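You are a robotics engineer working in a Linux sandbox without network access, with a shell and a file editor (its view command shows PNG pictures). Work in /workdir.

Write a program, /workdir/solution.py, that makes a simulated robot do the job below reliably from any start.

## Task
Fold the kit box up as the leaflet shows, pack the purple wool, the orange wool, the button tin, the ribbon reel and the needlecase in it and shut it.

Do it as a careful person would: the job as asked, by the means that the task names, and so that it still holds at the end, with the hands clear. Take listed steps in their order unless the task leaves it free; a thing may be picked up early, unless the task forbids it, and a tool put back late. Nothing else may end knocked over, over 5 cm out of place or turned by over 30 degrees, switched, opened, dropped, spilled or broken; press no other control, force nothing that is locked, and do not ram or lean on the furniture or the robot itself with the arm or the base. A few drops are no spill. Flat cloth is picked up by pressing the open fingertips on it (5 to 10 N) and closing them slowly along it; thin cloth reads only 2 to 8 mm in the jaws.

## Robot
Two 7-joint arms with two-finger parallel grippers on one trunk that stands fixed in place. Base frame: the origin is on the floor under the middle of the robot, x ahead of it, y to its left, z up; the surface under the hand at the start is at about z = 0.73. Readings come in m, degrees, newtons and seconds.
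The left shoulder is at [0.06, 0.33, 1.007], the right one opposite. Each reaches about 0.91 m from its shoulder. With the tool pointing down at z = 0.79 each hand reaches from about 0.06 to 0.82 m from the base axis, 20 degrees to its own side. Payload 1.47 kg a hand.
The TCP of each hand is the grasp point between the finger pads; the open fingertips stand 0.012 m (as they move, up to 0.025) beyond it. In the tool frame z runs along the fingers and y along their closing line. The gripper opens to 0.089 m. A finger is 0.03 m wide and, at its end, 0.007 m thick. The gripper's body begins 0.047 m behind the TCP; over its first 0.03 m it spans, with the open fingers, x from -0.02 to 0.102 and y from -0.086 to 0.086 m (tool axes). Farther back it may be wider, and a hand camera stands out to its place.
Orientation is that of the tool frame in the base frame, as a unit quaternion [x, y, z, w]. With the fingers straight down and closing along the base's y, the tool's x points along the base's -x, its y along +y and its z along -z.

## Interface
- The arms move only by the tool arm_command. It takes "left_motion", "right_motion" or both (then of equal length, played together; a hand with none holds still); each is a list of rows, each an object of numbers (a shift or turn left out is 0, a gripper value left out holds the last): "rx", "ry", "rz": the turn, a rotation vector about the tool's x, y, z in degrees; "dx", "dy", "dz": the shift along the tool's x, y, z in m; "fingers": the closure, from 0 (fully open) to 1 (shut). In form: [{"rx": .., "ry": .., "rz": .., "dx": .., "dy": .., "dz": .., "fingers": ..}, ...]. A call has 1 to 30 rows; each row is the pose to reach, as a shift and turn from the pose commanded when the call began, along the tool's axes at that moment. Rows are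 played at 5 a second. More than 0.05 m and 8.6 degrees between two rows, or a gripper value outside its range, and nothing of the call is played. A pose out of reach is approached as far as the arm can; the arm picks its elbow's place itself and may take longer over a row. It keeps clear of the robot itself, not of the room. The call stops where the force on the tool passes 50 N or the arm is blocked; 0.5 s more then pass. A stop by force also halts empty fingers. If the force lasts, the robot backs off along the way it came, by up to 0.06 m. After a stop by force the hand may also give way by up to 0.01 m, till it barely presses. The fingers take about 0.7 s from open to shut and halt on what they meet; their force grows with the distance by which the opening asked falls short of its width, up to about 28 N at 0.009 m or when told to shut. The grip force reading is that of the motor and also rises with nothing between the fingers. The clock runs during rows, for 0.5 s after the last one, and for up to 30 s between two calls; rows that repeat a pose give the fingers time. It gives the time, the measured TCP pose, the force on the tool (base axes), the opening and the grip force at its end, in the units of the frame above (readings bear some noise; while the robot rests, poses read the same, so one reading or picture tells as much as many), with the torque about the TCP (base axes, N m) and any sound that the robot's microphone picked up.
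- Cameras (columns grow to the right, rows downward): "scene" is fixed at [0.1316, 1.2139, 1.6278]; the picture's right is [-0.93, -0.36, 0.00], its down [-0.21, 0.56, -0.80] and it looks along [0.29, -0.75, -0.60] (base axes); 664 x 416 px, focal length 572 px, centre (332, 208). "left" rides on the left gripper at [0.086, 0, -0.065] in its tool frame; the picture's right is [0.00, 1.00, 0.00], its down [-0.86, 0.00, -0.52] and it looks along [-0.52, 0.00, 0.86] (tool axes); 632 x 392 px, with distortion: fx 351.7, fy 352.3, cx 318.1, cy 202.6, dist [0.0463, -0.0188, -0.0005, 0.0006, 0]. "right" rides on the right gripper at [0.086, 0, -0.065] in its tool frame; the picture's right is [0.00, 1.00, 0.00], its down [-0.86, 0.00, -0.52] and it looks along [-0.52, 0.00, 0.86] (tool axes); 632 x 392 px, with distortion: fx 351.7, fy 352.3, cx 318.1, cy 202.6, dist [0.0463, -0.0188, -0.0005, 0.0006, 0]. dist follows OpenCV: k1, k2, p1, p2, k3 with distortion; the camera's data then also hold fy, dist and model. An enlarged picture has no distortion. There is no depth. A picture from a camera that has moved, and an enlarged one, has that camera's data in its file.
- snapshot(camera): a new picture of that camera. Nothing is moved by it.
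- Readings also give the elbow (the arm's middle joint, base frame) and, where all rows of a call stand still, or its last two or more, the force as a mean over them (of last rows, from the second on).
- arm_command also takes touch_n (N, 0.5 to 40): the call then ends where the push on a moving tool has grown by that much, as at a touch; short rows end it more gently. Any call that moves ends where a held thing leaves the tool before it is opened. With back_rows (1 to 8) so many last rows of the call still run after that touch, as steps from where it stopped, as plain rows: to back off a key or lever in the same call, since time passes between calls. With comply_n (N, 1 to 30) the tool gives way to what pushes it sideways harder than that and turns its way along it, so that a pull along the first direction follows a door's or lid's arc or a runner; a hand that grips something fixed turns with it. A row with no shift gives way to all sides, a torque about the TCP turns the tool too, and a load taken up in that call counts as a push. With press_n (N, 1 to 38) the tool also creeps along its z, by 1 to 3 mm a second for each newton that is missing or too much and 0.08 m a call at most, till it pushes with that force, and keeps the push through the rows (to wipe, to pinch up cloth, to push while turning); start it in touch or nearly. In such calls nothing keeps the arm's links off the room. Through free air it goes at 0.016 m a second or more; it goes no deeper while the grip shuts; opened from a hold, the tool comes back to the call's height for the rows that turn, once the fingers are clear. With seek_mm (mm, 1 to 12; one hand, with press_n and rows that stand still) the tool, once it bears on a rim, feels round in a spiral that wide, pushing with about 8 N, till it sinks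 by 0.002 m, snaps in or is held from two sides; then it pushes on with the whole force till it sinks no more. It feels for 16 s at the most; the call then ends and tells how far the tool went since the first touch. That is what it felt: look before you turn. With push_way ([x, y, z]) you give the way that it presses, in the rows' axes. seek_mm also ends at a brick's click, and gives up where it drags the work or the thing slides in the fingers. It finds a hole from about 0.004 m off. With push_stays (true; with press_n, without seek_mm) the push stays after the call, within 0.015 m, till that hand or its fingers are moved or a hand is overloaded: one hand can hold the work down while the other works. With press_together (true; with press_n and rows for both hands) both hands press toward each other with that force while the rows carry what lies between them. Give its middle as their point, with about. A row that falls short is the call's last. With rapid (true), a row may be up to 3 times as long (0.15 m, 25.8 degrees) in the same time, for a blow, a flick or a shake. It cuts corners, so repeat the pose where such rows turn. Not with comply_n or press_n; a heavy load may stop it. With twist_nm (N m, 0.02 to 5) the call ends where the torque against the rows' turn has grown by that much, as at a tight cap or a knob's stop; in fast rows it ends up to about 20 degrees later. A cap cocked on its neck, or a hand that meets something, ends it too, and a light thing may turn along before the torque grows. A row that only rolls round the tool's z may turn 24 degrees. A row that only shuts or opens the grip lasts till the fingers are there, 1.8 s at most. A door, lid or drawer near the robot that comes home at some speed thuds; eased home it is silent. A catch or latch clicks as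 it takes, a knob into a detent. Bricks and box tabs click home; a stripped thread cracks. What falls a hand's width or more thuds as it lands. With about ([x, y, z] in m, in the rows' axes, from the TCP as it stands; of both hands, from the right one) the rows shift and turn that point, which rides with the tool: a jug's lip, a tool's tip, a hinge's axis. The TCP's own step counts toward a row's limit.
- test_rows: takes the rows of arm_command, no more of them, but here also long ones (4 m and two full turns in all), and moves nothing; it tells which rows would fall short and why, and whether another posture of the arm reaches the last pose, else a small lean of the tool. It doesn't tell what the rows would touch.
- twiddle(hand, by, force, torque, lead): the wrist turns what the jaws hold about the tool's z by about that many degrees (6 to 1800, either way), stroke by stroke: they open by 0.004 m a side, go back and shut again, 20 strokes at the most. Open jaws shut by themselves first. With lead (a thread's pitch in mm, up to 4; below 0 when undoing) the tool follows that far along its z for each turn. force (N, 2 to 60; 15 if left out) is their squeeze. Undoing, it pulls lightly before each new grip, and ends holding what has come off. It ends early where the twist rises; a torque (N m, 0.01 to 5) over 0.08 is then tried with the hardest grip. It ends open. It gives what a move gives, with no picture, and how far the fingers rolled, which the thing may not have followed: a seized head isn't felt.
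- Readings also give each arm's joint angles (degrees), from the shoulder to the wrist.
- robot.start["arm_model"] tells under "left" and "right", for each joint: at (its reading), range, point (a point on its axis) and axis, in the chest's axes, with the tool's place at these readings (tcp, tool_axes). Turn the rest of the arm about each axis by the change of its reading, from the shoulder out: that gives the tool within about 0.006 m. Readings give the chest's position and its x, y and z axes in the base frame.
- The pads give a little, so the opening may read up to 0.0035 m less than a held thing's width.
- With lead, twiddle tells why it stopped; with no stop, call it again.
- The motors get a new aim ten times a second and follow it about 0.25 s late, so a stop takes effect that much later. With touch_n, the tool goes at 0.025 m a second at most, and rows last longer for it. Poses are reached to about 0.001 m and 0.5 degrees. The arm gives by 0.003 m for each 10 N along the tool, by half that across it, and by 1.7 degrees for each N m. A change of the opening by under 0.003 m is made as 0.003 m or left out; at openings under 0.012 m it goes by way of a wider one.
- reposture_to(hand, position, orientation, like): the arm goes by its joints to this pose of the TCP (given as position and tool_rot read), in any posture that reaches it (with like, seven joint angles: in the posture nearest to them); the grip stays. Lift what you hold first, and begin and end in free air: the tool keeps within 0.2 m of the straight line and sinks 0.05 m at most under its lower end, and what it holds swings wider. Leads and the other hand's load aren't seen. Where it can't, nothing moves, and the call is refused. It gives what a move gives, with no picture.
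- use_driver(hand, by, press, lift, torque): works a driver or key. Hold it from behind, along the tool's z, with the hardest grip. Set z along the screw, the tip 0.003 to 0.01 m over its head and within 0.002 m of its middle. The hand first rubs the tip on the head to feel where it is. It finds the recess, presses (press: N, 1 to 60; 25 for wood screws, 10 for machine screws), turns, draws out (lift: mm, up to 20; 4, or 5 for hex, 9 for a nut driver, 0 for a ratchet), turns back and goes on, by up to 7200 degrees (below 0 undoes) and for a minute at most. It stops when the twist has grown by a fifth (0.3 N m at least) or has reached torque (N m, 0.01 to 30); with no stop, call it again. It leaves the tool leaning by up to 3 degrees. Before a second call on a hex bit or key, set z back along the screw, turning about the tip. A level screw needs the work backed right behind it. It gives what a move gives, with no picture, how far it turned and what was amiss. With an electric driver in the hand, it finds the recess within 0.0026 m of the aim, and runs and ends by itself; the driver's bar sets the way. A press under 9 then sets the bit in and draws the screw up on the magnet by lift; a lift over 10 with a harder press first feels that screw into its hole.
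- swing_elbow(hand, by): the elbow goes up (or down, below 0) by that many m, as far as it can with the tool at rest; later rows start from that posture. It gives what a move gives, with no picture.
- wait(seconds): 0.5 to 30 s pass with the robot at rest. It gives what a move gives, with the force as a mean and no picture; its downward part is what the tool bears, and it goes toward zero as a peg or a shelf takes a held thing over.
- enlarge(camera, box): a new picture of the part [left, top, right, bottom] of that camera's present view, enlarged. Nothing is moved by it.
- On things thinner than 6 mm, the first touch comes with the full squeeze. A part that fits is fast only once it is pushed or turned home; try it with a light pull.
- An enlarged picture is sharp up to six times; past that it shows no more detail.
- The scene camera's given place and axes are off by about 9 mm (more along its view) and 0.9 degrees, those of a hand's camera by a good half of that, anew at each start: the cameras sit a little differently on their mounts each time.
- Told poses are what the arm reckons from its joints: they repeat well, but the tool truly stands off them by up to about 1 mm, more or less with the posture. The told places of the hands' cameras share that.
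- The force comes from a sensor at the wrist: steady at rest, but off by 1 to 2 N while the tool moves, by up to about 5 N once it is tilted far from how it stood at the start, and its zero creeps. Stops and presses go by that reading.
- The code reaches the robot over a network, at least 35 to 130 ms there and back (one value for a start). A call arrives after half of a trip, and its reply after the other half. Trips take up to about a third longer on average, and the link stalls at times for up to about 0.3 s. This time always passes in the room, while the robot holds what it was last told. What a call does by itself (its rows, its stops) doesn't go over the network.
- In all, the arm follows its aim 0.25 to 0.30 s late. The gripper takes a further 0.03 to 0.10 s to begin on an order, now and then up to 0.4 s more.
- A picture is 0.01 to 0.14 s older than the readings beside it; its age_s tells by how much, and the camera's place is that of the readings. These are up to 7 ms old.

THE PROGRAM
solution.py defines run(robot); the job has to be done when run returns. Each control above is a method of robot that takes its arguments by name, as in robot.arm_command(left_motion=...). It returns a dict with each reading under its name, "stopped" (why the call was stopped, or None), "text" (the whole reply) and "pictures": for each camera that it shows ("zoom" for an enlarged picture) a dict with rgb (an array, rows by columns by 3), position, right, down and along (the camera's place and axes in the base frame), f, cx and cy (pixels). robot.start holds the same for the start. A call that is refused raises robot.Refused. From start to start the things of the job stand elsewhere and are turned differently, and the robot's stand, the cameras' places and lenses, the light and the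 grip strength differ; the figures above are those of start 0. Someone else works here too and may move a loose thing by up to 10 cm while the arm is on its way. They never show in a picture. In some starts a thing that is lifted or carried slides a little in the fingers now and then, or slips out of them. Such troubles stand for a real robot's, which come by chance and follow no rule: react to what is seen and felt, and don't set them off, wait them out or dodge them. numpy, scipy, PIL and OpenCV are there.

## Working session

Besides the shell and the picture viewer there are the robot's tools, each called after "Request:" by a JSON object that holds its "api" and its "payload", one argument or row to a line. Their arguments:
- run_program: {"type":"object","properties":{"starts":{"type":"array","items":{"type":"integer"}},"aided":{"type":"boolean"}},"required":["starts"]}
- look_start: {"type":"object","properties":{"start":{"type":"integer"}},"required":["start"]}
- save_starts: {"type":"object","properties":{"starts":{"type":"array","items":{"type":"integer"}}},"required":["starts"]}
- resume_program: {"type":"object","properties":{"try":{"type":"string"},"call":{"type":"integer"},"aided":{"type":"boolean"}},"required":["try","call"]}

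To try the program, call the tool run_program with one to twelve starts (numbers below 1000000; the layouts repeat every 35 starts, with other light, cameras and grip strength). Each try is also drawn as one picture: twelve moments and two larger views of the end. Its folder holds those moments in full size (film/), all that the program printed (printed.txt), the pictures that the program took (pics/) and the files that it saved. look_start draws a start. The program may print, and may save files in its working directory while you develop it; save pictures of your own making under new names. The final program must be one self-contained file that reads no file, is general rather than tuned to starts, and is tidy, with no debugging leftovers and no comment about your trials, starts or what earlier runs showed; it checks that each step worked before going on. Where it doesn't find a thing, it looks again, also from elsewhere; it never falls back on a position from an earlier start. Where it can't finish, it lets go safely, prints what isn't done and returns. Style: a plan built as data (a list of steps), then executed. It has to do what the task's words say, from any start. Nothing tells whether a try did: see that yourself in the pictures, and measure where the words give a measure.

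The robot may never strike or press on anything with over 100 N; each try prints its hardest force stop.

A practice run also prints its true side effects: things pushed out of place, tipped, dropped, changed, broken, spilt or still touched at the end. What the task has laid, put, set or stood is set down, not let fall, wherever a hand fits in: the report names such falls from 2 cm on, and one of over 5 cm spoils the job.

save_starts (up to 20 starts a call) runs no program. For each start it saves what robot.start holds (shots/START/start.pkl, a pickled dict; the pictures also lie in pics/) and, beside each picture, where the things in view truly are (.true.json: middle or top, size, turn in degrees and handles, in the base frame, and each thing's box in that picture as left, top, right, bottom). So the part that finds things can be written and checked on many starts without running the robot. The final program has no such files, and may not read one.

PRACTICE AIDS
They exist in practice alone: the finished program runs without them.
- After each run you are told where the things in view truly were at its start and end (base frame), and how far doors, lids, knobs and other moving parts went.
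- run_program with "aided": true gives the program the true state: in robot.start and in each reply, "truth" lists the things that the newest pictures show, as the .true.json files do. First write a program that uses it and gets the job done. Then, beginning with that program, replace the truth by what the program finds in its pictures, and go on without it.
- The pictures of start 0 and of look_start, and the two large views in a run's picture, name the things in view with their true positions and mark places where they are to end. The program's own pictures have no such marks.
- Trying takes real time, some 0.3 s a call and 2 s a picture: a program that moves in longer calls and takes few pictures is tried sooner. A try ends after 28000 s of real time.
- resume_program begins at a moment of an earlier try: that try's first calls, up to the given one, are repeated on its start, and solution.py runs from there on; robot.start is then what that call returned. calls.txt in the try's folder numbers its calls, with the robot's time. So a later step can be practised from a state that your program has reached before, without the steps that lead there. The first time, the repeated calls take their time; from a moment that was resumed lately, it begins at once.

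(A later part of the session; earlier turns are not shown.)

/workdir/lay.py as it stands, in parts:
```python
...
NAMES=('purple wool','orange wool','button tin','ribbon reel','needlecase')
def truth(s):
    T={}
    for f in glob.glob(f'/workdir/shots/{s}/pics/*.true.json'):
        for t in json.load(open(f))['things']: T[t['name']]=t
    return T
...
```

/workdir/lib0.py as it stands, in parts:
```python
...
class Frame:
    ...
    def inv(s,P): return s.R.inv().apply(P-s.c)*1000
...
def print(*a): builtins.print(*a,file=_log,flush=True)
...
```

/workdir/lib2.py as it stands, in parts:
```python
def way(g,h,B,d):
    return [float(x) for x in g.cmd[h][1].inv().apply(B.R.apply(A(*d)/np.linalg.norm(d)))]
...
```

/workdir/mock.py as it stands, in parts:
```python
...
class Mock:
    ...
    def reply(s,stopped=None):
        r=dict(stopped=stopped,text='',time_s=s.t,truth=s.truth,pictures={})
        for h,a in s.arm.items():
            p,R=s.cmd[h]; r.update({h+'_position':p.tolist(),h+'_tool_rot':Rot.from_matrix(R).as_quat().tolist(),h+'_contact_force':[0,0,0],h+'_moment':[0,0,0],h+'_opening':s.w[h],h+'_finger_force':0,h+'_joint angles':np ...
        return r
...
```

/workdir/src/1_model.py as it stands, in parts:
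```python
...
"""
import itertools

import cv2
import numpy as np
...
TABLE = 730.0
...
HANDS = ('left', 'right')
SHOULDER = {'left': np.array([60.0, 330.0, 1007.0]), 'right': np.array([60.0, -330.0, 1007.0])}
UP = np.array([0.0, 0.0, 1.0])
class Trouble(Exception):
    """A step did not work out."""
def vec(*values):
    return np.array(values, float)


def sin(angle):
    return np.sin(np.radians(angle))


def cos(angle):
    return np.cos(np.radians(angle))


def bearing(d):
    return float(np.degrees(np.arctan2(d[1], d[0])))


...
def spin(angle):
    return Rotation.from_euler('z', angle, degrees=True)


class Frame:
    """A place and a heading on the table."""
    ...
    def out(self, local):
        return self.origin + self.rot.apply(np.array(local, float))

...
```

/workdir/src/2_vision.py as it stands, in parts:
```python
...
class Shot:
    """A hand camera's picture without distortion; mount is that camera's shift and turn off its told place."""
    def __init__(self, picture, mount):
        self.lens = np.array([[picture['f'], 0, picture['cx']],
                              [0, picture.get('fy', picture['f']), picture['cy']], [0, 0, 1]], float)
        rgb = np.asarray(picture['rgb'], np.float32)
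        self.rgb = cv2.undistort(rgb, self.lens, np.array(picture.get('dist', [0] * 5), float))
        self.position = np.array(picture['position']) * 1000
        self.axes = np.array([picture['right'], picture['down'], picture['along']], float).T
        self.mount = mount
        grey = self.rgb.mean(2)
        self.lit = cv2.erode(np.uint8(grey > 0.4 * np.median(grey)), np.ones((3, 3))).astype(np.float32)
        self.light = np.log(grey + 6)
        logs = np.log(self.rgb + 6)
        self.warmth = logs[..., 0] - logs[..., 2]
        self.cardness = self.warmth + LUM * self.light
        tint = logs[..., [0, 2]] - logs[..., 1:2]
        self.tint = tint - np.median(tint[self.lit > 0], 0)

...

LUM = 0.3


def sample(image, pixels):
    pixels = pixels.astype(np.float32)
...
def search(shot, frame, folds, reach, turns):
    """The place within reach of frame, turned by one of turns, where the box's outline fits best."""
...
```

```bash
cd /workdir && cat e2.py; cat vt.py; cat lay.py; cat mont.py; ls runs | tail -20; ls shots; python3 -c "
from lay import *
for s in range(35):
    t=truth(s)
    b=t['kit box']
    print(s,b['centre'][:2],b['yaw'],[(n[:3],t[n]['centre'][:2],t[n]['yaw']) if n in t else None for n in NAMES])
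"
```

```text
STAGES=[s_back2,s_close]; FROM=0
import glob,json,sys,time,numpy as np,cv2
for f in ('src/1_model.py','src/2_vision.py'): exec(open('/workdir/'+f).read())
from lay import truth as truth0
def load(f,mount):
    p=json.load(open(f[:-3]+'json')); p['rgb']=cv2.imread(f)[...,::-1]; return Shot(p,mount)
CEN={'':(0,0),'front wall':(0,-101.1),'wall top':(0,-129),'inner wall':(0,-156.6),'back wall':(0,101),'lid':(0,197),'lid flap':(0,289),'left side':(-120.8,0),'right side':(120.8,0),'left front ear':(-121.4,-102),'right front ear':(121.4,-102),'left back ear':(-121.4,102),'right back ear':(121.4,102)}
def tframe(L):
    P=[];Q=[]
    for t in L:
        k=t['name'][8:]
        if t['name'].startswith('kit box') and k in CEN and abs(t.get('now',0))<2: P.append(CEN[k]);Q.append(t['centre'][:2])
    P=np.array(P);Q=np.array(Q)*1000;p=(P-P.mean(0))@[1,1j];q=(Q-Q.mean(0))@[1,1j];a=np.angle((q*p.conj()).sum(),deg=True)
    return Frame(*(Q.mean(0)-spin(a).apply([*P.mean(0),0])[:2]),a)
err=lambda F,G: np.round([*G.into(F.origin)[:2],wrap(F.yaw-G.yaw)],1)
def draw(shot,F,folds,k=2):
    im=cv2.resize(shot.rgb[...,::-1].clip(0,255).astype(np.uint8),None,fx=k,fy=k)
    for _,_,px,_ in silhouette(shot,layout(F,folds)):
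        for q in px: cv2.circle(im,np.int32((q+0.5)*k).tolist(),1,(0,0,255),-1)
    return im
if __name__=='__main__':
    for d in sorted(glob.glob('runs/047_*')):
        s=int(d.split('start')[1]); L=sorted(glob.glob(d+'/pics/*_left.png'))[1:]; R=sorted(glob.glob(d+'/pics/*_right.png'))[1:]
        m={h:np.zeros(6) for h in HANDS}; t=time.time(); T=truth0(s); o=f'{s:2d}'
        if len(R)>=8:
            G=tframe(json.load(open(d+'/truth_c.json'))+json.load(open(d+'/truth_d.json')))
            S=[load(f,m['left']) for f in L[-3:]]+[load(f,m['right']) for f in R[-2:]]
            F,_,n=fit(S,Frame(*(G.origin[:2]+3),G.yaw+1),{},None,list(m.values()))
            o+=f' cal {err(F,G)} {n}'
        for k in (0,1):
            o+='\n   '
            for i,nm in enumerate(THINGS):
                G=Frame(*np.array(T[nm]['centre'][:2])*1000,T[nm]['yaw'])
                F=find_thing(load(R[0],m['right']),nm,(640,-80),330) if k==0 else find_thing(load(R[1+i],m['right']),nm,G.origin,130)
                o+=' None' if F is None else ' (%.1f %.1f %s)'%(*(F.origin-G.origin)[:2],'%.0f'%wrap(F.yaw-G.yaw,180) if i in(0,1,4) else '')
        print(o,'%.1fs'%(time.time()-t))
import json,glob,pickle,numpy as np,cv2
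from rect import proj
NAMES=('purple wool','orange wool','button tin','ribbon reel','needlecase')
def truth(s):
    T={}
    for f in glob.glob(f'/workdir/shots/{s}/pics/*.true.json'):
        for t in json.load(open(f))['things']: T[t['name']]=t
    return T
half=[(0,-178.5),(93,-178.5),(93,-126),(98,-126),(133,-130),(145,-110),(145,110),(133,130),(98,130),(133,177),(133,246),(93,262),(86,269),(75,309),(0,309)]
OUT=np.array(half+[(-u,v) for u,v in half[::-1]])/1000
def place(c,y,P=OUT):
    y=np.radians(y); return np.array(c[:2])+P@np.array([[np.cos(y),np.sin(y)],[-np.sin(y),np.cos(y)]])
if __name__=='__main__':
    sc=230; X0,X1,Y0,Y1=0.1,1.1,-0.55,0.75
    tiles=[]
    for s in range(35):
        cam=json.load(open(f'shots/{s}/pics/000_scene.json')); im=cv2.imread(f'shots/{s}/pics/000_scene.png')
        y,x=np.meshgrid(np.arange(Y1,Y0,-1/sc),np.arange(X1,X0,-1/sc))
        q=proj(cam,np.stack([x,y,x*0+0.73],-1)).astype(np.float32)
        t=cv2.remap(im,q[...,0],q[...,1],1)
        px=lambda P: np.int32(np.stack([(Y1-P[...,1])*sc,(X1-P[...,0])*sc],-1))
        T=truth(s); b=T['kit box']
        cv2.polylines(t,[px(place(b['centre'],b['yaw']))],True,(0,0,255),1)
        cv2.polylines(t,[px(place((0.48,0.12),-5))],True,(0,255,0),1)
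        for n in NAMES: cv2.circle(t,px(np.array(T[n]['centre'])).tolist(),7,(255,0,0),1)
        cv2.putText(t,f"{s} {b['yaw']:.0f}",(2,14),0,0.5,(0,255,255),1)
        tiles.append(t)
    tiles.append(tiles[0]*0)
    cv2.imwrite('pics/m.png',np.vstack([np.hstack(tiles[i:i+6]) for i in range(0,36,6)]))
    for s in range(35):
        T=truth(s); b=T['kit box']; print(s,b['centre'],int(b['yaw']),b['size'][:2],' '.join(f"{T[n]['centre'][0]:.2f},{T[n]['centre'][1]:.2f}" for n in NAMES))
import sys,cv2,numpy as np,glob,os
# mont.py [run dir or index] cols scale names...   -> pics/m.png
def main(d,cols,w,names,gain=1.0):
    if not names: cv2.imwrite("/workdir/pics/m.png",np.zeros((8,8,3),np.uint8)); return
    ims=[]
    for f in names:
        im=cv2.imread(f); h=int(w*0.625); im=cv2.resize(im,(w,h),interpolation=cv2.INTER_AREA if w<im.shape[1] else cv2.INTER_CUBIC)
        im=np.clip(255*(im/255.)**(1/gain),0,255).astype(np.uint8)
        cv2.putText(im,os.path.basename(f)[:-4],(4,16),0,0.5,(0,255,255),1); ims.append(im)
    while len(ims)%cols: ims.append(ims[0]*0)
    cv2.imwrite('/workdir/pics/m.png',np.vstack([np.hstack(ims[i:i+cols]) for i in range(0,len(ims),cols)]))
if __name__=='__main__':
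    a=sys.argv[1]
    runs=sorted(glob.glob('/workdir/runs/*'))
    d=runs[int(a)] if a.startswith('-') else [r for r in runs if os.path.basename(r).startswith(a)][-1]
    cols=int(sys.argv[2]); w=int(sys.argv[3])
    pats=sys.argv[4:]
    fs=[f for f in sorted(glob.glob(d+'/pics/*.png')) if not os.path.basename(f).startswith('000')]
    if pats and pats[0].startswith('last'): fs=fs[-int(pats[0][4:]):]
    elif pats and ':' in pats[0]:
        i,j=pats[0].split(':'); fs=fs[int(i) if i else None:int(j) if j else None]
    elif pats: fs=[f for p in pats for f in sorted(glob.glob(d+'/'+(p if '/' in p else 'pics/'+p)+'*.png'))]
    print(d,len(fs))
    main(d,cols,w,fs,float(os.environ.get('G',1.2)))
035_start8
036_start8
037_start8
038_start8
039_start8
040_start8
041_start8
042_start8
043_start8
044_start8
045_start8
046_start8
047_start0
047_start15
047_start29
047_start3
047_start30
047_start5
047_start6
047_start9
0
1
10
11
12
13
14
15
16
17
18
19
2
20
21
22
23
24
25
26
27
28
29
3
30
31
32
33
34
4
5
6
7
8
9
0 [0.49, 0.285] -51.0 [('pur', [0.818, -0.112], 170.0), ('ora', [0.544, 0.045], -166.0), ('but', [0.778, 0.006], -100.0), ('rib', [0.631, 0.019], 132.0), ('nee', [0.426, 0.045], -86.0)]
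1 [0.582, 0.168] -1.0 [('pur', [0.721, -0.167], -151.0), ('ora', [0.59, -0.181], 147.0), ('but', [0.704, -0.083], 28.0), ('rib', [0.859, -0.07], -125.0), ('nee', [0.439, -0.026], -103.0)]
2 [0.525, 0.236] 50.0 [('pur', [0.468, -0.051], 132.0), ('ora', [0.583, 0.0], -117.0), ('but', [0.75, -0.182], 124.0), ('rib', [0.706, -0.006], -78.0), ('nee', [0.858, -0.061], -150.0)]
3 [0.485, 0.256] 55.0 [('pur', [0.551, -0.111], -124.0), ('ora', [0.579, 0.026], -35.0), ('but', [0.413, 0.03], 120.0), ('rib', [0.762, -0.016], -66.0), ('nee', [0.491, 0.008], -92.0)]
4 [0.577, 0.223] 38.0 [('pur', [0.558, -0.035], -91.0), ('ora', [0.488, -0.12], -26.0), ('but', [0.88, -0.087], 133.0), ('rib', [0.68, -0.058], 2.0), ('nee', [0.735, -0.203], -22.0)]
5 [0.647, 0.176] 84.0 [('pur', [0.592, -0.057], -30.0), ('ora', [0.469, -0.071], 73.0), ('but', [0.693, -0.101], 118.0), ('rib', [0.814, -0.19], 137.0), ('nee', [0.701, -0.182], -144.0)]
6 [0.567, 0.165] 125.0 [('pur', [0.823, -0.2], -36.0), ('ora', [0.566, -0.246], 44.0), ('but', [0.562, -0.085], -52.0), ('rib', [0.705, -0.165], 30.0), ('nee', [0.717, -0.055], -47.0)]
7 [0.593, 0.212] 26.0 [('pur', [0.711, -0.198], -137.0), ('ora', [0.541, -0.157], 48.0), ('but', [0.804, -0.066], 90.0), ('rib', [0.672, -0.05], 90.0), ('nee', [0.798, 0.013], 150.0)]
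8 [0.447, 0.132] 24.0 [('pur', [0.614, -0.101], 137.0), ('ora', [0.764, -0.165], -13.0), ('but', [0.55, -0.238], 137.0), ('rib', [0.687, -0.264], 145.0), ('nee', [0.83, -0.079], 155.0)]
9 [0.513, 0.261] 50.0 [('pur', [0.438, 0.002], -33.0), ('ora', [0.813, -0.089], 34.0), ('but', [0.432, -0.08], 150.0), ('rib', [0.651, -0.065], -56.0), ('nee', [0.543, -0.135], 138.0)]
10 [0.537, 0.155] 118.0 [('pur', [0.639, -0.044], 102.0), ('ora', [0.731, -0.183], -156.0), ('but', [0.517, -0.191], -148.0), ('rib', [0.718, -0.042], -95.0), ('nee', [0.874, -0.13], 12.0)]
11 [0.6, 0.235] 82.0 [('pur', [0.628, -0.18], 108.0), ('ora', [0.758, -0.015], -151.0), ('but', [0.618, -0.071], 140.0), ('rib', [0.754, -0.154], -156.0), ('nee', [0.458, -0.048], 34.0)]
12 [0.512, 0.186] -18.0 [('pur', [0.44, -0.111], 158.0), ('ora', [0.705, 0.017], -129.0), ('but', [0.851, -0.05], -49.0), ('rib', [0.74, -0.098], -21.0), ('nee', [0.667, -0.195], -68.0)]
13 [0.515, 0.256] 13.0 [('pur', [0.447, -0.051], -153.0), ('ora', [0.614, -0.122], 27.0), ('but', [0.731, -0.118], 16.0), ('rib', [0.564, 0.01], 131.0), ('nee', [0.811, -0.027], -158.0)]
14 [0.566, 0.161] -26.0 [('pur', [0.462, -0.076], 3.0), ('ora', [0.616, -0.23], 149.0), ('but', [0.543, -0.128], 64.0), ('rib', [0.752, -0.09], 126.0), ('nee', [0.836, -0.148], -101.0)]
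15 [0.485, 0.183] -42.0 [('pur', [0.599, -0.045], 83.0), ('ora', [0.69, -0.113], -137.0), ('but', [0.539, -0.178], 55.0), ('rib', [0.796, -0.06], -48.0), ('nee', [0.433, -0.138], 44.0)]
16 [0.57, 0.187] 30.0 [('pur', [0.53, -0.093], 173.0), ('ora', [0.803, -0.264], 130.0), ('but', [0.715, -0.093], -111.0), ('rib', [0.611, -0.195], -128.0), ('nee', [0.869, -0.177], 90.0)]
17 [0.545, 0.271] 17.0 [('pur', [0.483, -0.046], 23.0), ('ora', [0.708, 0.019], -132.0), ('but', [0.61, -0.047], 79.0), ('rib', [0.489, 0.045], 106.0), ('nee', [0.806, -0.049], -110.0)]
18 [0.557, 0.284] 57.0 [('pur', [0.479, 0.051], -44.0), ('ora', [0.566, 0.005], 13.0), ('but', [0.661, -0.07], 158.0), ('rib', [0.751, -0.004], 85.0), ('nee', [0.605, -0.153], -25.0)]
19 [0.526, 0.259] 8.0 [('pur', [0.467, -0.004], 75.0), ('ora', [0.84, 0.013], 111.0), ('but', [0.598, -0.074], -17.0), ('rib', [0.805, -0.08], -172.0), ('nee', [0.491, -0.108], 74.0)]
20 [0.628, 0.161] 56.0 [('pur', [0.451, -0.138], -108.0), ('ora', [0.589, -0.12], 56.0), ('but', [0.703, -0.13], -83.0), ('rib', [0.821, -0.106], 2.0), ('nee', [0.722, -0.263], -174.0)]
21 [0.438, 0.22] 23.0 [('pur', [0.813, 0.007], 151.0), ('ora', [0.668, -0.006], 2.0), ('but', [0.696, -0.1], -149.0), ('rib', [0.6, -0.14], -32.0), ('nee', [0.492, -0.137], -3.0)]
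22 [0.61, 0.131] -2.0 [('pur', [0.822, -0.216], 102.0), ('ora', [0.523, -0.156], -173.0), ('but', [0.607, -0.154], -57.0), ('rib', [0.639, -0.255], 100.0), ('nee', [0.425, -0.055], -155.0)]
23 [0.534, 0.175] 84.0 [('pur', [0.835, -0.176], -121.0), ('ora', [0.488, -0.121], -104.0), ('but', [0.749, -0.19], -71.0), ('rib', [0.672, -0.156], 100.0), ('nee', [0.583, -0.132], -132.0)]
24 [0.486, 0.215] -10.0 [('pur', [0.708, -0.07], 131.0), ('ora', [0.745, 0.066], 68.0), ('but', [0.602, 0.029], 19.0), ('rib', [0.553, -0.136], 150.0), ('nee', [0.463, -0.098], -178.0)]
25 [0.501, 0.248] 19.0 [('pur', [0.448, -0.018], -84.0), ('ora', [0.709, 0.03], 39.0), ('but', [0.542, -0.048], 90.0), ('rib', [0.627, -0.068], -152.0), ('nee', [0.806, -0.042], 134.0)]
26 [0.583, 0.168] 15.0 [('pur', [0.57, -0.182], -170.0), ('ora', [0.484, -0.071], -67.0), ('but', [0.798, -0.015], 92.0), ('rib', [0.706, -0.042], 151.0), ('nee', [0.801, -0.105], -151.0)]
27 [0.579, 0.219] 31.0 [('pur', [0.545, -0.046], -3.0), ('ora', [0.622, -0.204], -143.0), ('but', [0.397, 0.021], -130.0), ('rib', [0.702, -0.047], -148.0), ('nee', [0.606, -0.11], -23.0)]
28 [0.594, 0.217] 13.0 [('pur', [0.625, -0.236], -47.0), ('ora', [0.497, -0.06], 86.0), ('but', [0.52, -0.182], 99.0), ('rib', [0.725, -0.184], -45.0), ('nee', [0.809, -0.18], 82.0)]
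29 [0.629, 0.279] 50.0 [('pur', [0.614, 0.053], 176.0), ('ora', [0.531, -0.011], -171.0), ('but', [0.663, -0.111], -169.0), ('rib', [0.774, -0.018], 151.0), ('nee', [0.677, -0.029], 15.0)]
30 [0.628, 0.341] 18.0 [('pur', [0.495, 0.123], 26.0), ('ora', [0.67, 0.028], 109.0), ('but', [0.538, -0.004], 9.0), ('rib', [0.785, 0.03], -176.0), ('nee', [0.702, -0.064], 65.0)]
31 [0.542, 0.173] -9.0 [('pur', [0.663, -0.231], -154.0), ('ora', [0.558, -0.1], 34.0), ('but', [0.712, -0.144], 148.0), ('rib', [0.898, -0.157], 34.0), ('nee', [0.406, -0.138], -177.0)]
32 [0.505, 0.195] 65.0 [('pur', [0.507, -0.111], 56.0), ('ora', [0.688, -0.152], -70.0), ('but', [0.805, -0.117], 71.0), ('rib', [0.737, 0.036], 70.0), ('nee', [0.49, -0.205], -34.0)]
33 [0.571, 0.225] 9.0 [('pur', [0.679, -0.169], 37.0), ('ora', [0.647, -0.02], -81.0), ('but', [0.6, -0.177], -7.0), ('rib', [0.886, -0.066], 176.0), ('nee', [0.448, 0.019], 146.0)]
34 [0.585, 0.143] 19.0 [('pur', [0.649, -0.204], 59.0), ('ora', [0.498, -0.12], -36.0), ('but', [0.751, -0.153], -39.0), ('rib', [0.593, -0.116], 74.0), ('nee', [0.815, -0.002], -62.0)]
```

View /workdir/start0/pics/000_scene.png

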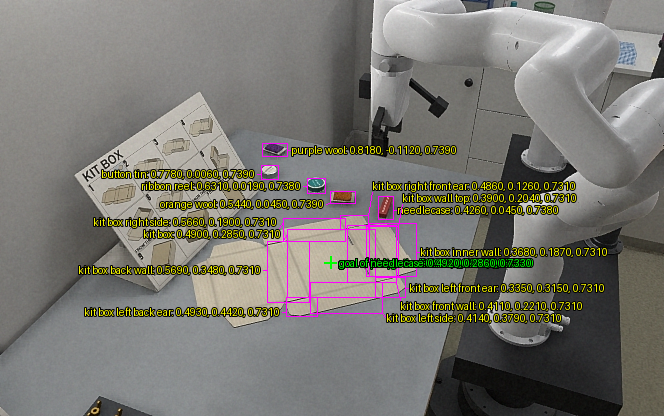

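```bash
cd /workdir && ls pics; ls runs/001*/pics runs/002*/pics 2>/dev/null | head -40; cat runs/046_start8/log.txt | cut -c1-200; sed -n 1,40p runs/046_start8/calls.txt | cut -c1-200
```

```text
a.png
all0.png
all1.png
all2.png
b.png
m.png
m1.png
rect.png
== s_back2
[281] begin: L - R -2.8,-1.6,20.8 BW=0 IW=91 LBE=87 LLW=90 LS=90 L=-0 LF=54 RBE=85 RLW=89 WT=88 [0.49, 0.078, 0.731] -5.0 tilt 0
rise err [-0.1  0.2  0. ]
[282] risen: L - R -1.3,-0.3,24.5  
[286] jumped: L - R -1.1,-0.1,24.4  
[288] near: L - R -1.3,-0.1,24.4  
[289] at: L 0.2,0.5,0.9 R -0.7,0.5,23.6  
[291] grip 0.003: L 0.9,-0.3,-0.0 R -1.2,-0.2,24.5 RLW=90 
[298] back up: L 0.1,2.1,2.5 R -1.2,-0.1,24.3 BW=90 LBE=90 L=4 RBE=90 
[300] back down: L 1.5,2.3,2.5 R -1.3,-0.7,24.6 BW=49 LBE=87 L=1 RBE=87 
[302] back rest: L - R -1.1,0.0,24.2 BW=39 L=0 RBE=86 RLW=89 
[305] away: L - R -1.2,-0.1,24.3  
== s_close
[309] eased: L - R 0.9,0.9,5.6  [0.487, 0.076, 0.731] -5.0 tilt 0
rise err [ 0.2  0.3 -0.1]
[311] free: L - R -0.6,0.0,-0.3  
[316] top hold: L - R -2.4,-1.4,15.6 BW=38 [0.488, 0.076, 0.731] -5.0 tilt 0
[322] lid 48: L 0.9,1.5,1.0 R -0.6,-1.4,17.0 BW=90 LBE=90 L=47 RBE=90 [0.488, 0.076, 0.732] -5.0 tilt 0
[323] lid open: L 0.4,0.0,1.7 R -0.9,-1.5,17.1 L=56 WT=89 [0.488, 0.076, 0.731] -5.0 tilt 0
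[325] lid straddle: L 0.0,-0.1,1.5 R -0.8,-1.6,17.0 L=59 
[327] eased: L -0.4,0.3,1.3 R 0.5,-1.3,3.4  [0.488, 0.077, 0.731] -5.0 tilt 0
rise err [ 0.2 -0.3 -0.3]
[330] flap start: L 0.3,0.1,1.1 R -0.6,-0.3,0.0 L=58 [0.488, 0.076, 0.731] -5.0 tilt 0
[332] lid 24: L - R -0.3,-0.1,0.8 L=64 [0.488, 0.074, 0.731] -5.0 tilt 0
[334] flap 60: L - R -0.5,-0.0,0.6 FW=89 L=65 LF=59 RS=90 [0.488, 0.077, 0.731] -5.0 tilt 0
[335] flap 75: L 0.1,1.5,-0.4 R 0.0,-1.7,1.0 L=66 LF=73 [0.488, 0.078, 0.731] -5.0 tilt 0
[336] flap 90: L -0.1,2.6,0.1 R -0.1,-3.1,0.7 BW=89 LF=89 
[338] flap 105: L -0.3,3.3,0.5 R -0.8,-3.9,0.7 LF=105 
[339] flap 114: L -0.4,3.6,0.6 R 0.3,-3.8,0.4 LF=116 
[340] in 20: L -0.0,3.7,1.4 R 0.1,-3.5,0.7 L=70 LF=112 
[342] in 16: L -0.8,3.6,1.8 R -0.5,-3.6,0.7 L=74 LF=108 
[343] in 12: L 0.6,4.3,0.7 R -0.7,-4.2,0.6 BW=88 L=79 LF=104 
[346] right off: L 0.0,1.0,1.7 R -0.5,0.1,-0.1 BW=87 LBE=89 L=80 LF=93 [0.487, 0.075, 0.731] -5.0 tilt 0
[347] in 6: L 1.0,-0.8,2.4 R -0.6,0.0,0.0 LLW=89 L=85 LF=92 RLW=88 [0.488, 0.073, 0.731] -5.0 tilt 0
[348] in 0: L -0.2,-0.1,0.5 R -0.7,0.0,0.0 L=92 LF=88 [0.487, 0.073, 0.731] -5.0 tilt 0
[350] in -4: L 0.9,0.4,1.3 R -0.6,0.0,-0.2 BW=88 LBE=90 L=95 LF=85 [0.487, 0.072, 0.731] -5.0 tilt 0
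[353] dwelt: L 1.0,0.5,1.5 R -0.5,0.0,-0.1  
[355] ease: L - R -0.6,0.0,-0.1  
rise err [-0.7012  0.4813  0.4938]
[357] off: L - R -0.5,-0.0,0.0  
[367] end: L - R -0.6,0.1,0.1  
1 5.1 s reposture_to
2 9.9 s reposture_to
3 11.2 s arm_command
4 12.6 s arm_command
5 14.4 s arm_command
6 15.8 s arm_command
7 17.4 s arm_command
8 18.6 s arm_command
9 19.9 s arm_command
10 22.3 s arm_command
11 24.1 s arm_command
12 25.5 s arm_command
13 27.1 s arm_command
14 28.8 s arm_command
15 30.8 s arm_command
16 32.0 s arm_command
17 36.4 s arm_command
18 40.0 s arm_command
19 45.8 s arm_command
20 48.1 s arm_command
21 50.7 s arm_command
22 52.1 s arm_command
23 53.6 s arm_command
24 55.4 s arm_command
25 57.4 s arm_command
26 58.6 s arm_command
27 63.0 s arm_command
28 66.6 s arm_command
29 72.3 s arm_command
30 74.7 s arm_command
31 76.1 s arm_command
32 77.3 s arm_command
33 78.7 s arm_command
34 81.0 s arm_command
35 82.4 s arm_command
36 84.7 s reposture_to
37 86.4 s arm_command
38 88.6 s arm_command
39 94.4 s arm_command
40 96.8 s arm_command
```

```bash
cd /workdir && for d in runs/00[1-4]*; do echo $d; ls $d/pics | grep png | tr '\n' ' '; echo; done; cat rect.py
```

```text
runs/003_start6
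000_left.png 000_right.png 000_scene.png 001_zoom.png 003_left.png 004_zoom.png 005_zoom.png 006_zoom.png 007_zoom.png 008_scene.png 
runs/004_start6
000_left.png 000_right.png 000_scene.png 002_left.png 003_zoom.png 004_zoom.png 005_zoom.png 006_zoom.png 008_left.png 011_left.png 012_zoom.png 013_zoom.png 014_zoom.png 015_zoom.png 
import json,numpy as np,cv2
def proj(cam,P):
    d=P-np.array(cam['position']); x=d@np.array(cam['right']); y=d@np.array(cam['down']); z=d@np.array(cam['along'])
    x=x/z;y=y/z
    if 'dist' in cam:
        k1,k2,p1,p2,k3=cam['dist']; r=x*x+y*y; g=1+k1*r+k2*r*r+k3*r**3
        x,y=x*g+2*p1*x*y+p2*(r+2*x*x),y*g+p1*(r+2*y*y)+2*p2*x*y
    return np.stack([cam['f']*x+cam['cx'],cam.get('fy',cam['f'])*y+cam['cy']],-1)
if __name__=='__main__':
    d='runs/004_start6/pics/'
    c=np.array([0.567,0.165]);y=np.radians(125)
    sc=3000
    u,v=np.meshgrid(np.arange(-0.17,0.17,1/sc),np.arange(0.33,-0.2,-1/sc))
    P=np.stack([c[0]+u*np.cos(y)-v*np.sin(y),c[1]+u*np.sin(y)+v*np.cos(y),u*0+0.733],-1)
    out=np.zeros(u.shape+(3,));W=np.zeros(u.shape)
    for n in ['012_zoom','013_zoom','014_zoom','015_zoom']:
        cam=json.load(open(d+n+'.json')); im=cv2.imread(d+n+'.png'); q=proj(cam,P).astype(np.float32)-0.5
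        w=cv2.remap(np.ones(im.shape[:2],np.float32),q[...,0],q[...,1],1)
        out+=cv2.remap(im,q[...,0],q[...,1],cv2.INTER_LINEAR); W+=w
    out=(out/np.maximum(W,1e-3)[...,None]).clip(0,255).astype(np.uint8)
    for a in range(-160,170,20):
        x=int((a/1000+0.17)*sc); cv2.line(out,(x,0),(x,12),(0,0,255),1); cv2.putText(out,str(a),(x-12,26),0,0.4,(0,255,255),1)
    for a in range(-200,330,20):
        x=int((0.33-a/1000)*sc); cv2.line(out,(0,x),(12,x),(0,0,255),1); cv2.putText(out,str(a),(14,x+4),0,0.4,(0,255,255),1)
    cv2.imwrite('pics/rect.png',out)
    g=out.astype(float); m=((g[...,2]-g[...,0])>5).astype(np.uint8)
    m=cv2.morphologyEx(m,cv2.MORPH_OPEN,np.ones((3,3)))
    cs,_=cv2.findContours(m,cv2.RETR_LIST,cv2.CHAIN_APPROX_NONE)
    for cc in sorted(cs,key=cv2.contourArea)[::-1][:3]:
        p=cv2.approxPolyDP(cc,2.0,True)[:,0]
        print([(round(x/3-170,1),round(330-yy/3,1)) for x,yy in p.tolist()])
```

```bash
cd /workdir && python3 mont.py 004 2 700 003_zoom 004_zoom 005_zoom 006_zoom
```

```text
/workdir/runs/004_start6 4
```

View /workdir/pics/m.png

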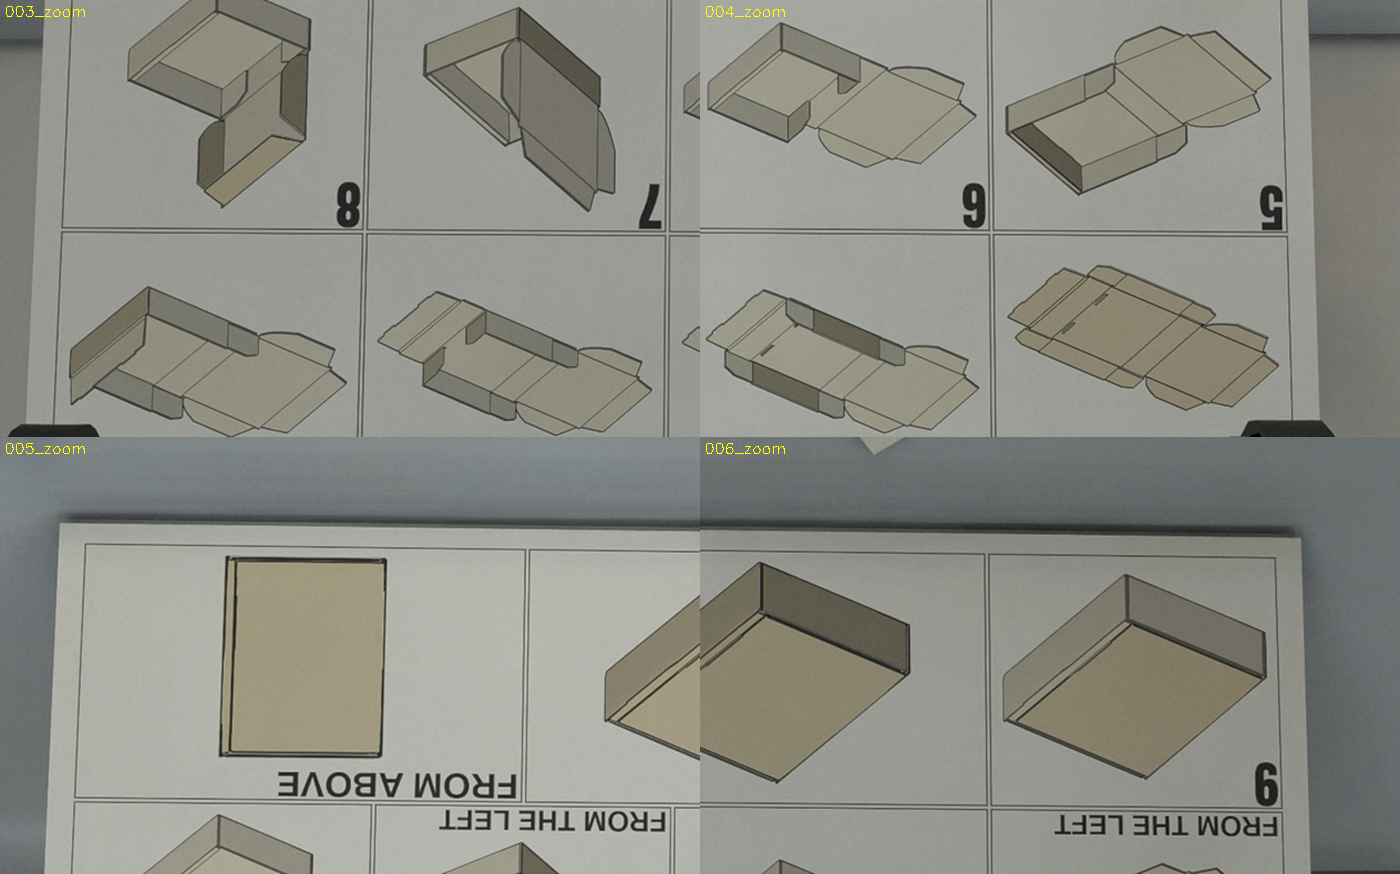

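```bash
cd /workdir && cat vt2.py; python3 -c "
from lay import *
t=truth(0)
for n in t: print(t[n])
" | cut -c1-260; grep -h "STOP\|out of reach" runs/0[2-4]*/log.txt | cut -c1-220 | sort | uniq -c | sort -rn | head -12; nproc; free -g | head -2
```

```text
exec(open('vt.py').read().split("if __name__")[0])
LUM=0.3
def run():
  rows=[]
  for d in sorted(glob.glob('runs/047_*')):
    L=sorted(glob.glob(d+'/pics/*_left.png'))[1:]; R=sorted(glob.glob(d+'/pics/*_right.png'))[1:]
    if len(R)<8: continue
    m={h:np.zeros(6) for h in HANDS}
    G=tframe(json.load(open(d+'/truth_c.json'))+json.load(open(d+'/truth_d.json')))
    S=[load(f,m['left']) for f in L[-3:]]+[load(f,m['right']) for f in R[-2:]]
    F,n=fit(S,G,{},list(m.values()))
    F0=Frame(*F.origin[:2],F.yaw); off=G.into(F.origin)
    for s in S:
        p,n=outline(s,F,{}); q=s.project(F.out(p)); o,h=edges(s,q,n,4); good=h>0.4*np.percentile(h,80)
        J=np.stack([(s.project(F.out(p+e))-q) for e in np.eye(3)[:2]],-1); g=np.einsum('ni,nij->nj',n,J); k=np.linalg.norm(g,axis=1); g/=k[:,None]
        rows+=[(abs(a[0]),a[1],b[0]*np.sign(a[0]),b[1],c+b@off[:2],c) for a,b,c in zip(p[good],g[good],(o/k)[good])]
  r=np.array(rows); key=np.round(np.c_[r[:,0]/30,r[:,1]/25,r[:,2]*2,r[:,3]*2]).astype(int)
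  for k in sorted(set(map(tuple,key)),key=lambda k:(k[1],k[0])):
    x=r[(key==k).all(1)]
    if len(x)>100: print(np.round(x[:,:2].mean(0)),np.round(x[:,2:4].mean(0),1),'%.1f'%np.median(x[:,4]),end=' | ')
run()
{'name': 'kit box', 'centre': [0.49, 0.285, 0.731], 'size': [0.193, 0.153, 0.003], 'yaw': -51.0, 'tilt': 0, 'foot_top_z': [0.73, 0.733], 'box': [235, 65, 434, 244]}
{'name': 'purple wool', 'centre': [0.818, -0.112, 0.739], 'size': [0.062, 0.042, 0.018], 'yaw': 170.0, 'tilt': 0, 'foot_top_z': [0.73, 0.748]}
{'name': 'kit box inside', 'top': [0.492, 0.286, 0.733], 'size': [0.166, 0.116], 'yaw': -51.0}
{'name': 'orange wool', 'centre': [0.544, 0.045, 0.739], 'size': [0.062, 0.042, 0.018], 'yaw': -166.0, 'tilt': 0, 'foot_top_z': [0.73, 0.748], 'box': [122, 182, 175, 228]}
{'name': 'button tin', 'centre': [0.778, 0.006, 0.739], 'size': [0.047, 0.047, 0.018], 'yaw': -100.0, 'tilt': 0, 'foot_top_z': [0.73, 0.748], 'box': [161, 313, 175, 339]}
{'name': 'ribbon reel', 'centre': [0.631, 0.019, 0.738], 'size': [0.05, 0.05, 0.017], 'yaw': 132.0, 'tilt': 0, 'foot_top_z': [0.73, 0.747], 'box': [124, 239, 165, 274]}
{'name': 'needlecase', 'centre': [0.426, 0.045, 0.738], 'size': [0.08, 0.022, 0.016], 'yaw': -86.0, 'tilt': 0, 'foot_top_z': [0.73, 0.746], 'box': [83, 103, 163, 129]}
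{'name': 'kit box front wall', 'centre': [0.411, 0.221, 0.731], 'moves': 'turns', 'axis': [-0.63, 0.78, 0.0], 'pivot': [0.431, 0.237, 0.731], 'now': -0.0, 'shut_open': [90.0, 0.0], 'box': [204, 23, 363, 168]}
{'name': 'kit box wall top', 'centre': [0.39, 0.204, 0.731], 'moves': 'turns', 'axis': [-0.63, 0.78, 0.0], 'pivot': [0.392, 0.206, 0.731], 'now': -0.0, 'shut_open': [90.0, 0.0], 'box': [202, 20, 333, 136]}
{'name': 'kit box left front ear', 'centre': [0.335, 0.315, 0.731], 'handles': [[0.323, 0.293, 0.731]], 'moves': 'turns', 'axis': [-0.63, 0.78, 0.0], 'pivot': [0.357, 0.334, 0.731], 'now': -0.0, 'shut_open': [90.0, 0.0], 'box': [334, -2, 404, 66]}
{'name': 'kit box inner wall', 'centre': [0.368, 0.187, 0.731], 'handles': [[0.356, 0.177, 0.731]], 'moves': 'turns', 'axis': [-0.63, 0.78, 0.0], 'pivot': [0.387, 0.202, 0.731], 'now': -0.0, 'shut_open': [90.0, 0.0], 'box': [171, -2, 329, 132]}
{'name': 'kit box left side', 'centre': [0.414, 0.379, 0.731], 'moves': 'turns', 'axis': [0.78, 0.63, 0.0], 'pivot': [0.43, 0.36, 0.731], 'now': 0.0, 'shut_open': [90.0, 0.0], 'box': [364, 35, 470, 166]}
{'name': 'kit box right front ear', 'centre': [0.486, 0.126, 0.731], 'handles': [[0.466, 0.115, 0.731]], 'moves': 'turns', 'axis': [-0.63, 0.78, 0.0], 'pivot': [0.51, 0.144, 0.731], 'now': -0.0, 'shut_open': [90.0, 0.0], 'box': [180, 134, 236, 189]}
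{'name': 'kit box right side', 'centre': [0.566, 0.19, 0.731], 'moves': 'turns', 'axis': [-0.78, -0.63, 0.0], 'pivot': [0.551, 0.21, 0.731], 'now': 0.0, 'shut_open': [90.0, 0.0], 'box': [210, 169, 311, 259]}
{'name': 'kit box back wall', 'centre': [0.569, 0.348, 0.731], 'moves': 'turns', 'axis': [0.63, -0.78, 0.0], 'pivot': [0.55, 0.333, 0.731], 'now': -0.0, 'shut_open': [90.0, 0.0], 'box': [312, 168, 452, 266]}
{'name': 'kit box left back ear', 'centre': [0.493, 0.442, 0.731], 'handles': [[0.516, 0.448, 0.731]], 'moves': 'turns', 'axis': [0.63, -0.78, 0.0], 'pivot': [0.471, 0.426, 0.731], 'now': 0.0, 'shut_open': [90.0, 0.0], 'box': [434, 144, 480, 196]}
      5 STOP stopped in row 4 (left hand): the held thing left 
      2 STOP stopped in row 4 (left hand): the held thing left the tool; the commanded pose is now the measured one
      1 STOP stopped in row 7 (right hand): the force on the tool passed its limit at 56 N (the readings are from after the stop); the commanded pose is now the measured one
      1 STOP stopped in row 4 (right hand): the force on the tool passed its limit at 54 N (the readings are from after the stop); the commanded pose is now the measured one
      1 STOP stopped in row 3 (right hand): the held thing left
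      1 STOP stopped in row 3 (left hand): the held thing left 
      1 STOP stopped in row 2 (left hand): the held thing left 
      1 STOP stopped in row 15 (right hand): the force on the tool passed its limit at 54 N (the readings are from after the stop); the commanded pose is now the measured one
      1 SHORT right 0.1635 ['right hand out of reach, approached as far as the arm can: row 10 (row 10: joint 7 at its end (1 is at the shoulder); short by 0.009 m and 9.0 degrees)']
      1 SHORT right 0.0584 ['right hand out of reach, approached as far as the arm can: row 7 (row 7: the arm is stretched; short by 0.011 m and 1.0 degrees)']
      1 SHORT right 0.0484 ['right hand out of reach, approached as far as the arm can: row 6 (row 6: joint 1 at its end (1 is at the shoulder); short by 0.006 m and 0.0 degrees)']
      1 SHORT right 0.0186 ['right hand out of reach, approached as far as the arm can: row 1 (row 1: joint 1 at its end (1 is at the shoulder); short by 0.007 m and 0.0 degrees)']
2
               total        used        free      shared  buff/cache   available
Mem:               3           0           3           0           0           3
```

```bash
cd /workdir && for d in runs/0[12]*; do if grep -q "click" $d/log.txt 2>/dev/null; then echo $d; fi; done; d=$(grep -l "lifted" runs/0[12]*/log.txt | tr '\n' ' '); grep -h -B2 "lifted" $d | cut -c1-150 | tail -60
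```

```text
table 0.3
[21] edge: L 9.9,-1.1,0.0 R -3.0,0.4,26.6 RS=1 [0.447, 0.133, 0.731] 24.0 tilt 0
[25] lifted: L 7.8,1.6,6.2 R -2.6,0.5,25.0 RS=61 [0.447, 0.132, 0.731] 24.0 tilt 0
--
table 0.3
[46] edge: L -10.9,-0.1,4.7 R -0.5,0.9,23.8 LBE=0 [0.448, 0.133, 0.731] 24.0 tilt 0
[51] lifted: L -12.0,3.6,13.3 R 3.1,0.7,23.2 LS=61 [0.451, 0.134, 0.731] 23.0 tilt 0
--
table 0.1
[143] edge: L -1.3,1.8,29.1 R -1.0,-4.8,4.3 IW=1 RS=80 
[148] lifted: L -1.3,1.8,28.9 R -1.9,-3.9,5.5 FW=55 IW=13 RFE=77 RS=75 WT=15 
```

```bash
cd /workdir && python3 - <<'EOF'
s=open('src/1_model.py').read()
s=s.replace("import itertools\n\n","import re\nfrom collections import namedtuple\n\n")
open('src/1_model.py','w').write(s)
s=open('src/2_vision.py').read()
s=s.replace("self.warmth + LUM * self.light","self.warmth + 0.3 * self.light").replace("LUM = 0.3\n\n\n","")
open('src/2_vision.py','w').write(s)
EOF
cat > src/3_arms.py <<'EOF'


# ---------------------------------------------------------------- moving

Pose = namedtuple('Pose', 'position rot opening')
ROOM = Frame(0, 0, 0)
DOWN = -UP
WIDEST = 88.5


def tool(camera, lean_u=0.0, lean_v=0.0):
    """The tool pointing down, with its camera on the side of that bearing and its top leaning toward +u and +v."""
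    return Rotation.from_rotvec([-lean_v, lean_u, 0], degrees=True) * spin(camera) * Rotation.from_quat([1, 0, 0, 0])


def reaching(camera, lean):
    """The tool pointing down and out along the camera's bearing."""
    return tool(camera, -lean * cos(camera), -lean * sin(camera))


def pose(frame, point, rot, opening=0.0, way=UP, out=(0, 0)):
    """Brings the fingertips to a point: their middle, or the place that lies by out (tool x, y) toward way."""
    offset = np.sign(np.round(rot.inv().apply(vec(*way))[:2], 3)) * out
    beyond = np.sqrt(55 ** 2 - (opening / 2 - 9) ** 2) - 30
    return Pose(frame.out(point - rot.apply([*offset, beyond])), frame.rot * rot, opening)


def view(frame, spot, rot, distance, opening=WIDEST):
    """Puts the hand's camera that far from a spot, with the spot a little above the middle of its picture."""
    eye = distance * vec(-sin(25), 0, cos(25)) + (86, 0, -65)
    return Pose(frame.out(vec(*spot, 0) - rot.apply(eye)), frame.rot * rot, opening)


def raised(start, height):
    return start._replace(position=start.position + UP * height)


def turn_between(first, second):
    return np.degrees((first.inv() * second).magnitude())


def stretch(hand, target):
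    """How far the arm has to reach out to its wrist."""
    along = target.rot.apply(UP)
    wrist = target.position - 247 * along - SHOULDER[hand]
    return np.hypot(np.linalg.norm(np.cross(wrist, along)) - 76, wrist @ along)


class Arms:
    """Moves the hands through poses given in the room, and keeps the newest readings."""

    def __init__(self, robot):
        self.robot, self.reply, self.aim = robot, robot.start, {}
        self.mounts = {hand: np.zeros(6) for hand in HANDS}
        for hand in HANDS:
            self.aim[hand] = self.measured(hand)._replace(opening=min(self.opening(hand), WIDEST))

    def call(self, control, **arguments):
        try:
            return getattr(self.robot, control)(**arguments)
        except self.robot.Refused as refusal:
            raise Trouble(f'the robot refused: {refusal}') from refusal

    def measured(self, hand):
        return Pose(vec(*self.reply[hand + '_position']) * 1000, Rotation.from_quat(self.reply[hand + '_tool_rot']),
                    self.opening(hand))

    def opening(self, hand):
        return self.reply[hand + '_opening'] * 1000

    def force(self, hand):
        return vec(*self.reply.get(hand + '_mean force', self.reply[hand + '_contact_force']))

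    def sync(self, hand):
        """Takes the measured pose for the commanded one, as it is in free air and after a stop."""
        self.aim[hand] = self.measured(hand)._replace(opening=self.aim[hand].opening)

    def look(self, hand):
        return Shot(self.call('snapshot', camera=hand)['pictures'][hand], self.mounts[hand])

    def row(self, hand, target):
        start = self.aim[hand]
        shift = start.rot.inv().apply(target.position - start.position) / 1000
        turn = (start.rot.inv() * target.rot).as_rotvec(degrees=True)
        closure = max(0.0, 1 - (target.opening + 0.4) / 88.9) if target.opening > 0 else 1.0
        return dict(zip(('dx', 'dy', 'dz', 'rx', 'ry', 'rz', 'fingers'), map(float, (*shift, *turn, closure))))

    def play(self, paths, **options):
        """Plays one pose a row.  Gives whether the move ended at a touch."""
        done, total = 0, min(map(len, paths.values()))
        while done < total:
            self.reply = self.call('arm_command', **options, **{
                hand + '_motion': [self.row(hand, target) for target in path[done:done + 30]]
                for hand, path in paths.items()})
            stopped = self.reply['stopped']
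            played = re.search(r'row (\d+)', stopped or '')
            done = min(done + (int(played.group(1)) if played else 30), total)
            for hand, path in paths.items():
                self.aim[hand] = path[done - 1]
                if stopped or 'out of reach' in self.reply['text']:
                    self.sync(hand)
            if 'out of reach' in self.reply['text']:
                raise Trouble('a pose is out of reach')
            if stopped and 'left the tool' in stopped:
                self.move(**{hand: [path[done - 1]] for hand, path in paths.items()})
            elif stopped and 'touch_n' in options and 'limit' not in stopped:
                return True
            elif stopped:
                raise Trouble(stopped)
        return False

    def move(self, step=30.0, turn=8.0, dwell=0, touch=None, **routes):
        """Takes the named hands through their lists of poses together, in rows of at most step and turn."""
        paths = {hand: [self.aim[hand]] for hand in routes}
        for targets in zip(*routes.values()):
            legs = [(paths[hand], paths[hand][-1], target) for hand, target in zip(routes, targets)]
            count = max(int(np.ceil(need - 1e-6)) for _, a, b in legs for need in (
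                1, np.linalg.norm(b.position - a.position) / step, turn_between(a.rot, b.rot) / turn,
                abs(b.opening - a.opening) / 30))
            for path, a, b in legs:
                path += [Pose(a.position + (b.position - a.position) * share,
                              a.rot * Rotation.from_rotvec((a.rot.inv() * b.rot).as_rotvec() * share),
                              a.opening + (b.opening - a.opening) * share)
                         for share in np.linspace(0, 1, count + 1)[1:]]
        return self.play({hand: path[1:] + path[-1:] * dwell for hand, path in paths.items()},
                         **({'touch_n': touch} if touch else {}))

    def go(self, hand, *route, **manner):
        return self.move(**manner, **{hand: route})

    def fingers(self, hand, opening, dwell=2):
        self.go(hand, self.aim[hand]._replace(opening=opening), dwell=dwell)

    def press(self, hand, way, force, rows, **options):
        """Creeps along a way in the room till the hand pushes with that force.  The aim does not follow the creep."""
        push_way = self.aim[hand].rot.inv().apply(way / np.linalg.norm(way))
        self.play({hand: [self.aim[hand]] * rows}, press_n=force, push_way=push_way.tolist(), **options)

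    def rise(self, hand, height):
        """Goes straight up till the TCP is at least that far over the table."""
        missing = TABLE + height - self.aim[hand].position[2]
        if missing > 1:
            self.go(hand, raised(self.aim[hand], missing), step=45, dwell=1)
            self.sync(hand)

    def travel(self, hand, target, height=130.0):
        """Goes to a pose by way of free air, at least that far over the table."""
        self.rise(hand, height)
        above = raised(target, max(0.0, TABLE + height - target.position[2]))
        if turn_between(self.aim[hand].rot, above.rot) > 50:
            heading = bearing(above.position - SHOULDER[hand]) * (1 if hand == 'right' else -1)
            self.reply = self.call('reposture_to', hand=hand, position=(above.position / 1000).tolist(),
                                   orientation=above.rot.as_quat().tolist(), like=[heading, 20, 0, 85, 0, 60, 0])
            self.sync(hand)
            if self.reply['stopped']:
                raise Trouble(self.reply['stopped'])
        self.go(hand, above, target, step=45)
EOF
python3 - <<'EOF'
for f in ('1_model','2_vision','3_arms'): exec(open(f'/workdir/src/{f}.py').read())
from scipy.spatial.transform import Rotation as Rot
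old=lambda cam,lu,lv: Rot.from_rotvec([-lv,lu,0],degrees=True)*Rot.from_euler('z',cam+180,degrees=True)*Rot.from_quat([0,1,0,0])
print(turn_between(old(37,10,-20),tool(37,10,-20)))
EOF
grep -h "touch" runs/046_start8/calls.txt | head -3; ls runs/046_start8
```

```text
6.521379382825905e-15
calls.txt
film
film.png
joints.txt
log.txt
pics
printed.txt
solution.py
```

```bash
cd /workdir && for f in $(grep -l "63.5" runs/*/solution.py); do echo "#### $f"; d=$(dirname $f); tail -22 $f | cut -c1-240; cut -c1-170 $d/log.txt | tail -22; done | tail -90
```

```text
#### runs/038_start8/solution.py
    g.go(**{h:[at(50,-25,14,-8),at(50,-3,14,-3),at(50,22),at(50,22,85)]},step=0.02); g.say('ear off',B)
def precrease(g,h,B):
    C=Crease(B,(0,-76.5),(0,-1),102,0)
    def top(phi,rho=38):
        t=np.radians(phi); return (-2-rho*np.sin(t)+2*np.cos(t),52+rho*np.cos(t)+2*np.sin(t))
    g.go(**{h:[C.at(22,88,50,8),C.at(*top(0),35,12)]},step=0.008,hold=1); g.say('90',B)
    for seg in ((15,30,45),(60,75)):
        g.go(**{h:[C.at(*top(p),30,12) for p in seg]},hold=1); g.say(f'pre {seg[-1]}',B)
    g.snap(h)
    g.go(**{h:[C.at(*top(p),30,12) for p in (60,45,30,15)]+[C.at(20,92,30,12),C.at(60,105,30,20)]},step=0.012); g.say('pre off',B)
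def snd(r): return [l for l in r['text'].split('\n') if 'sound' in l or 'click' in l or 'hear' in l]
def s_t(g):
    B=trueframe(g); h='right'
    def st(tag,r): g.say(f'{tag} {g.r[h+"_opening"]*1000:.1f} {g.r[h+"_finger_force"]} tip {np.round(tip(g,B,h),1)} {snd(r)}',B)
    g.sync(h); g.w[h]=0.0177
    st('a',g.go(right=[B.at((0,-64,20),T(0),30),B.at((0,-63.5,3),T(0),31)],step=0.004,hold=2))
    st('b',g.go(right=B.at((0,-65,3),T(0),22),step=0.003,hold=3))
    st('c',g.go(right=B.at((0,-67,4),T(0),0),step=0.003,hold=4))
    st('d',g.go(right=B.at((0,-70,7),T(0),0),step=0.003,hold=3))
    st('e',g.go(right=B.at((0,-73,10),T(0),0),step=0.003,hold=3))
    g.snap('left')
STAGES=[s_t]; FROM=0
== s_t
[146] a 32.6 4.7 tip [ -1.5 -62.1   2.8] []: L 0.6,0.7,29.0 R -4.3,-3.5,12.1 BW=0 FW=90 IW=54 LBE=-35 LFE=90 LS=90 RBE=-39 RFE=90 RS=90 WT=97 [0.423, 0.097, 0.731] 16.0 t
[147] b 28.1 14.1 tip [ -1.6 -64.3   2.9] []: L 0.6,0.7,28.9 R -3.8,-4.7,13.0 FW=89 IW=60 
[149] c 24.4 23.4 tip [ -1.4 -66.    3.6] []: L 0.6,0.8,29.0 R -3.4,-4.3,12.4 IW=71 WT=90 
[152] d 18.9 19.9 tip [ -1.3 -68.7   3.8] []: L 0.4,0.8,29.3 R -0.4,-1.9,6.2 IW=91 WT=78 
[153] e 9.2 21.4 tip [ -1.4 -73.6   3.9] []: L 0.2,0.9,29.5 R 1.2,-2.6,1.1 FW=90 IW=108 WT=72 
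```

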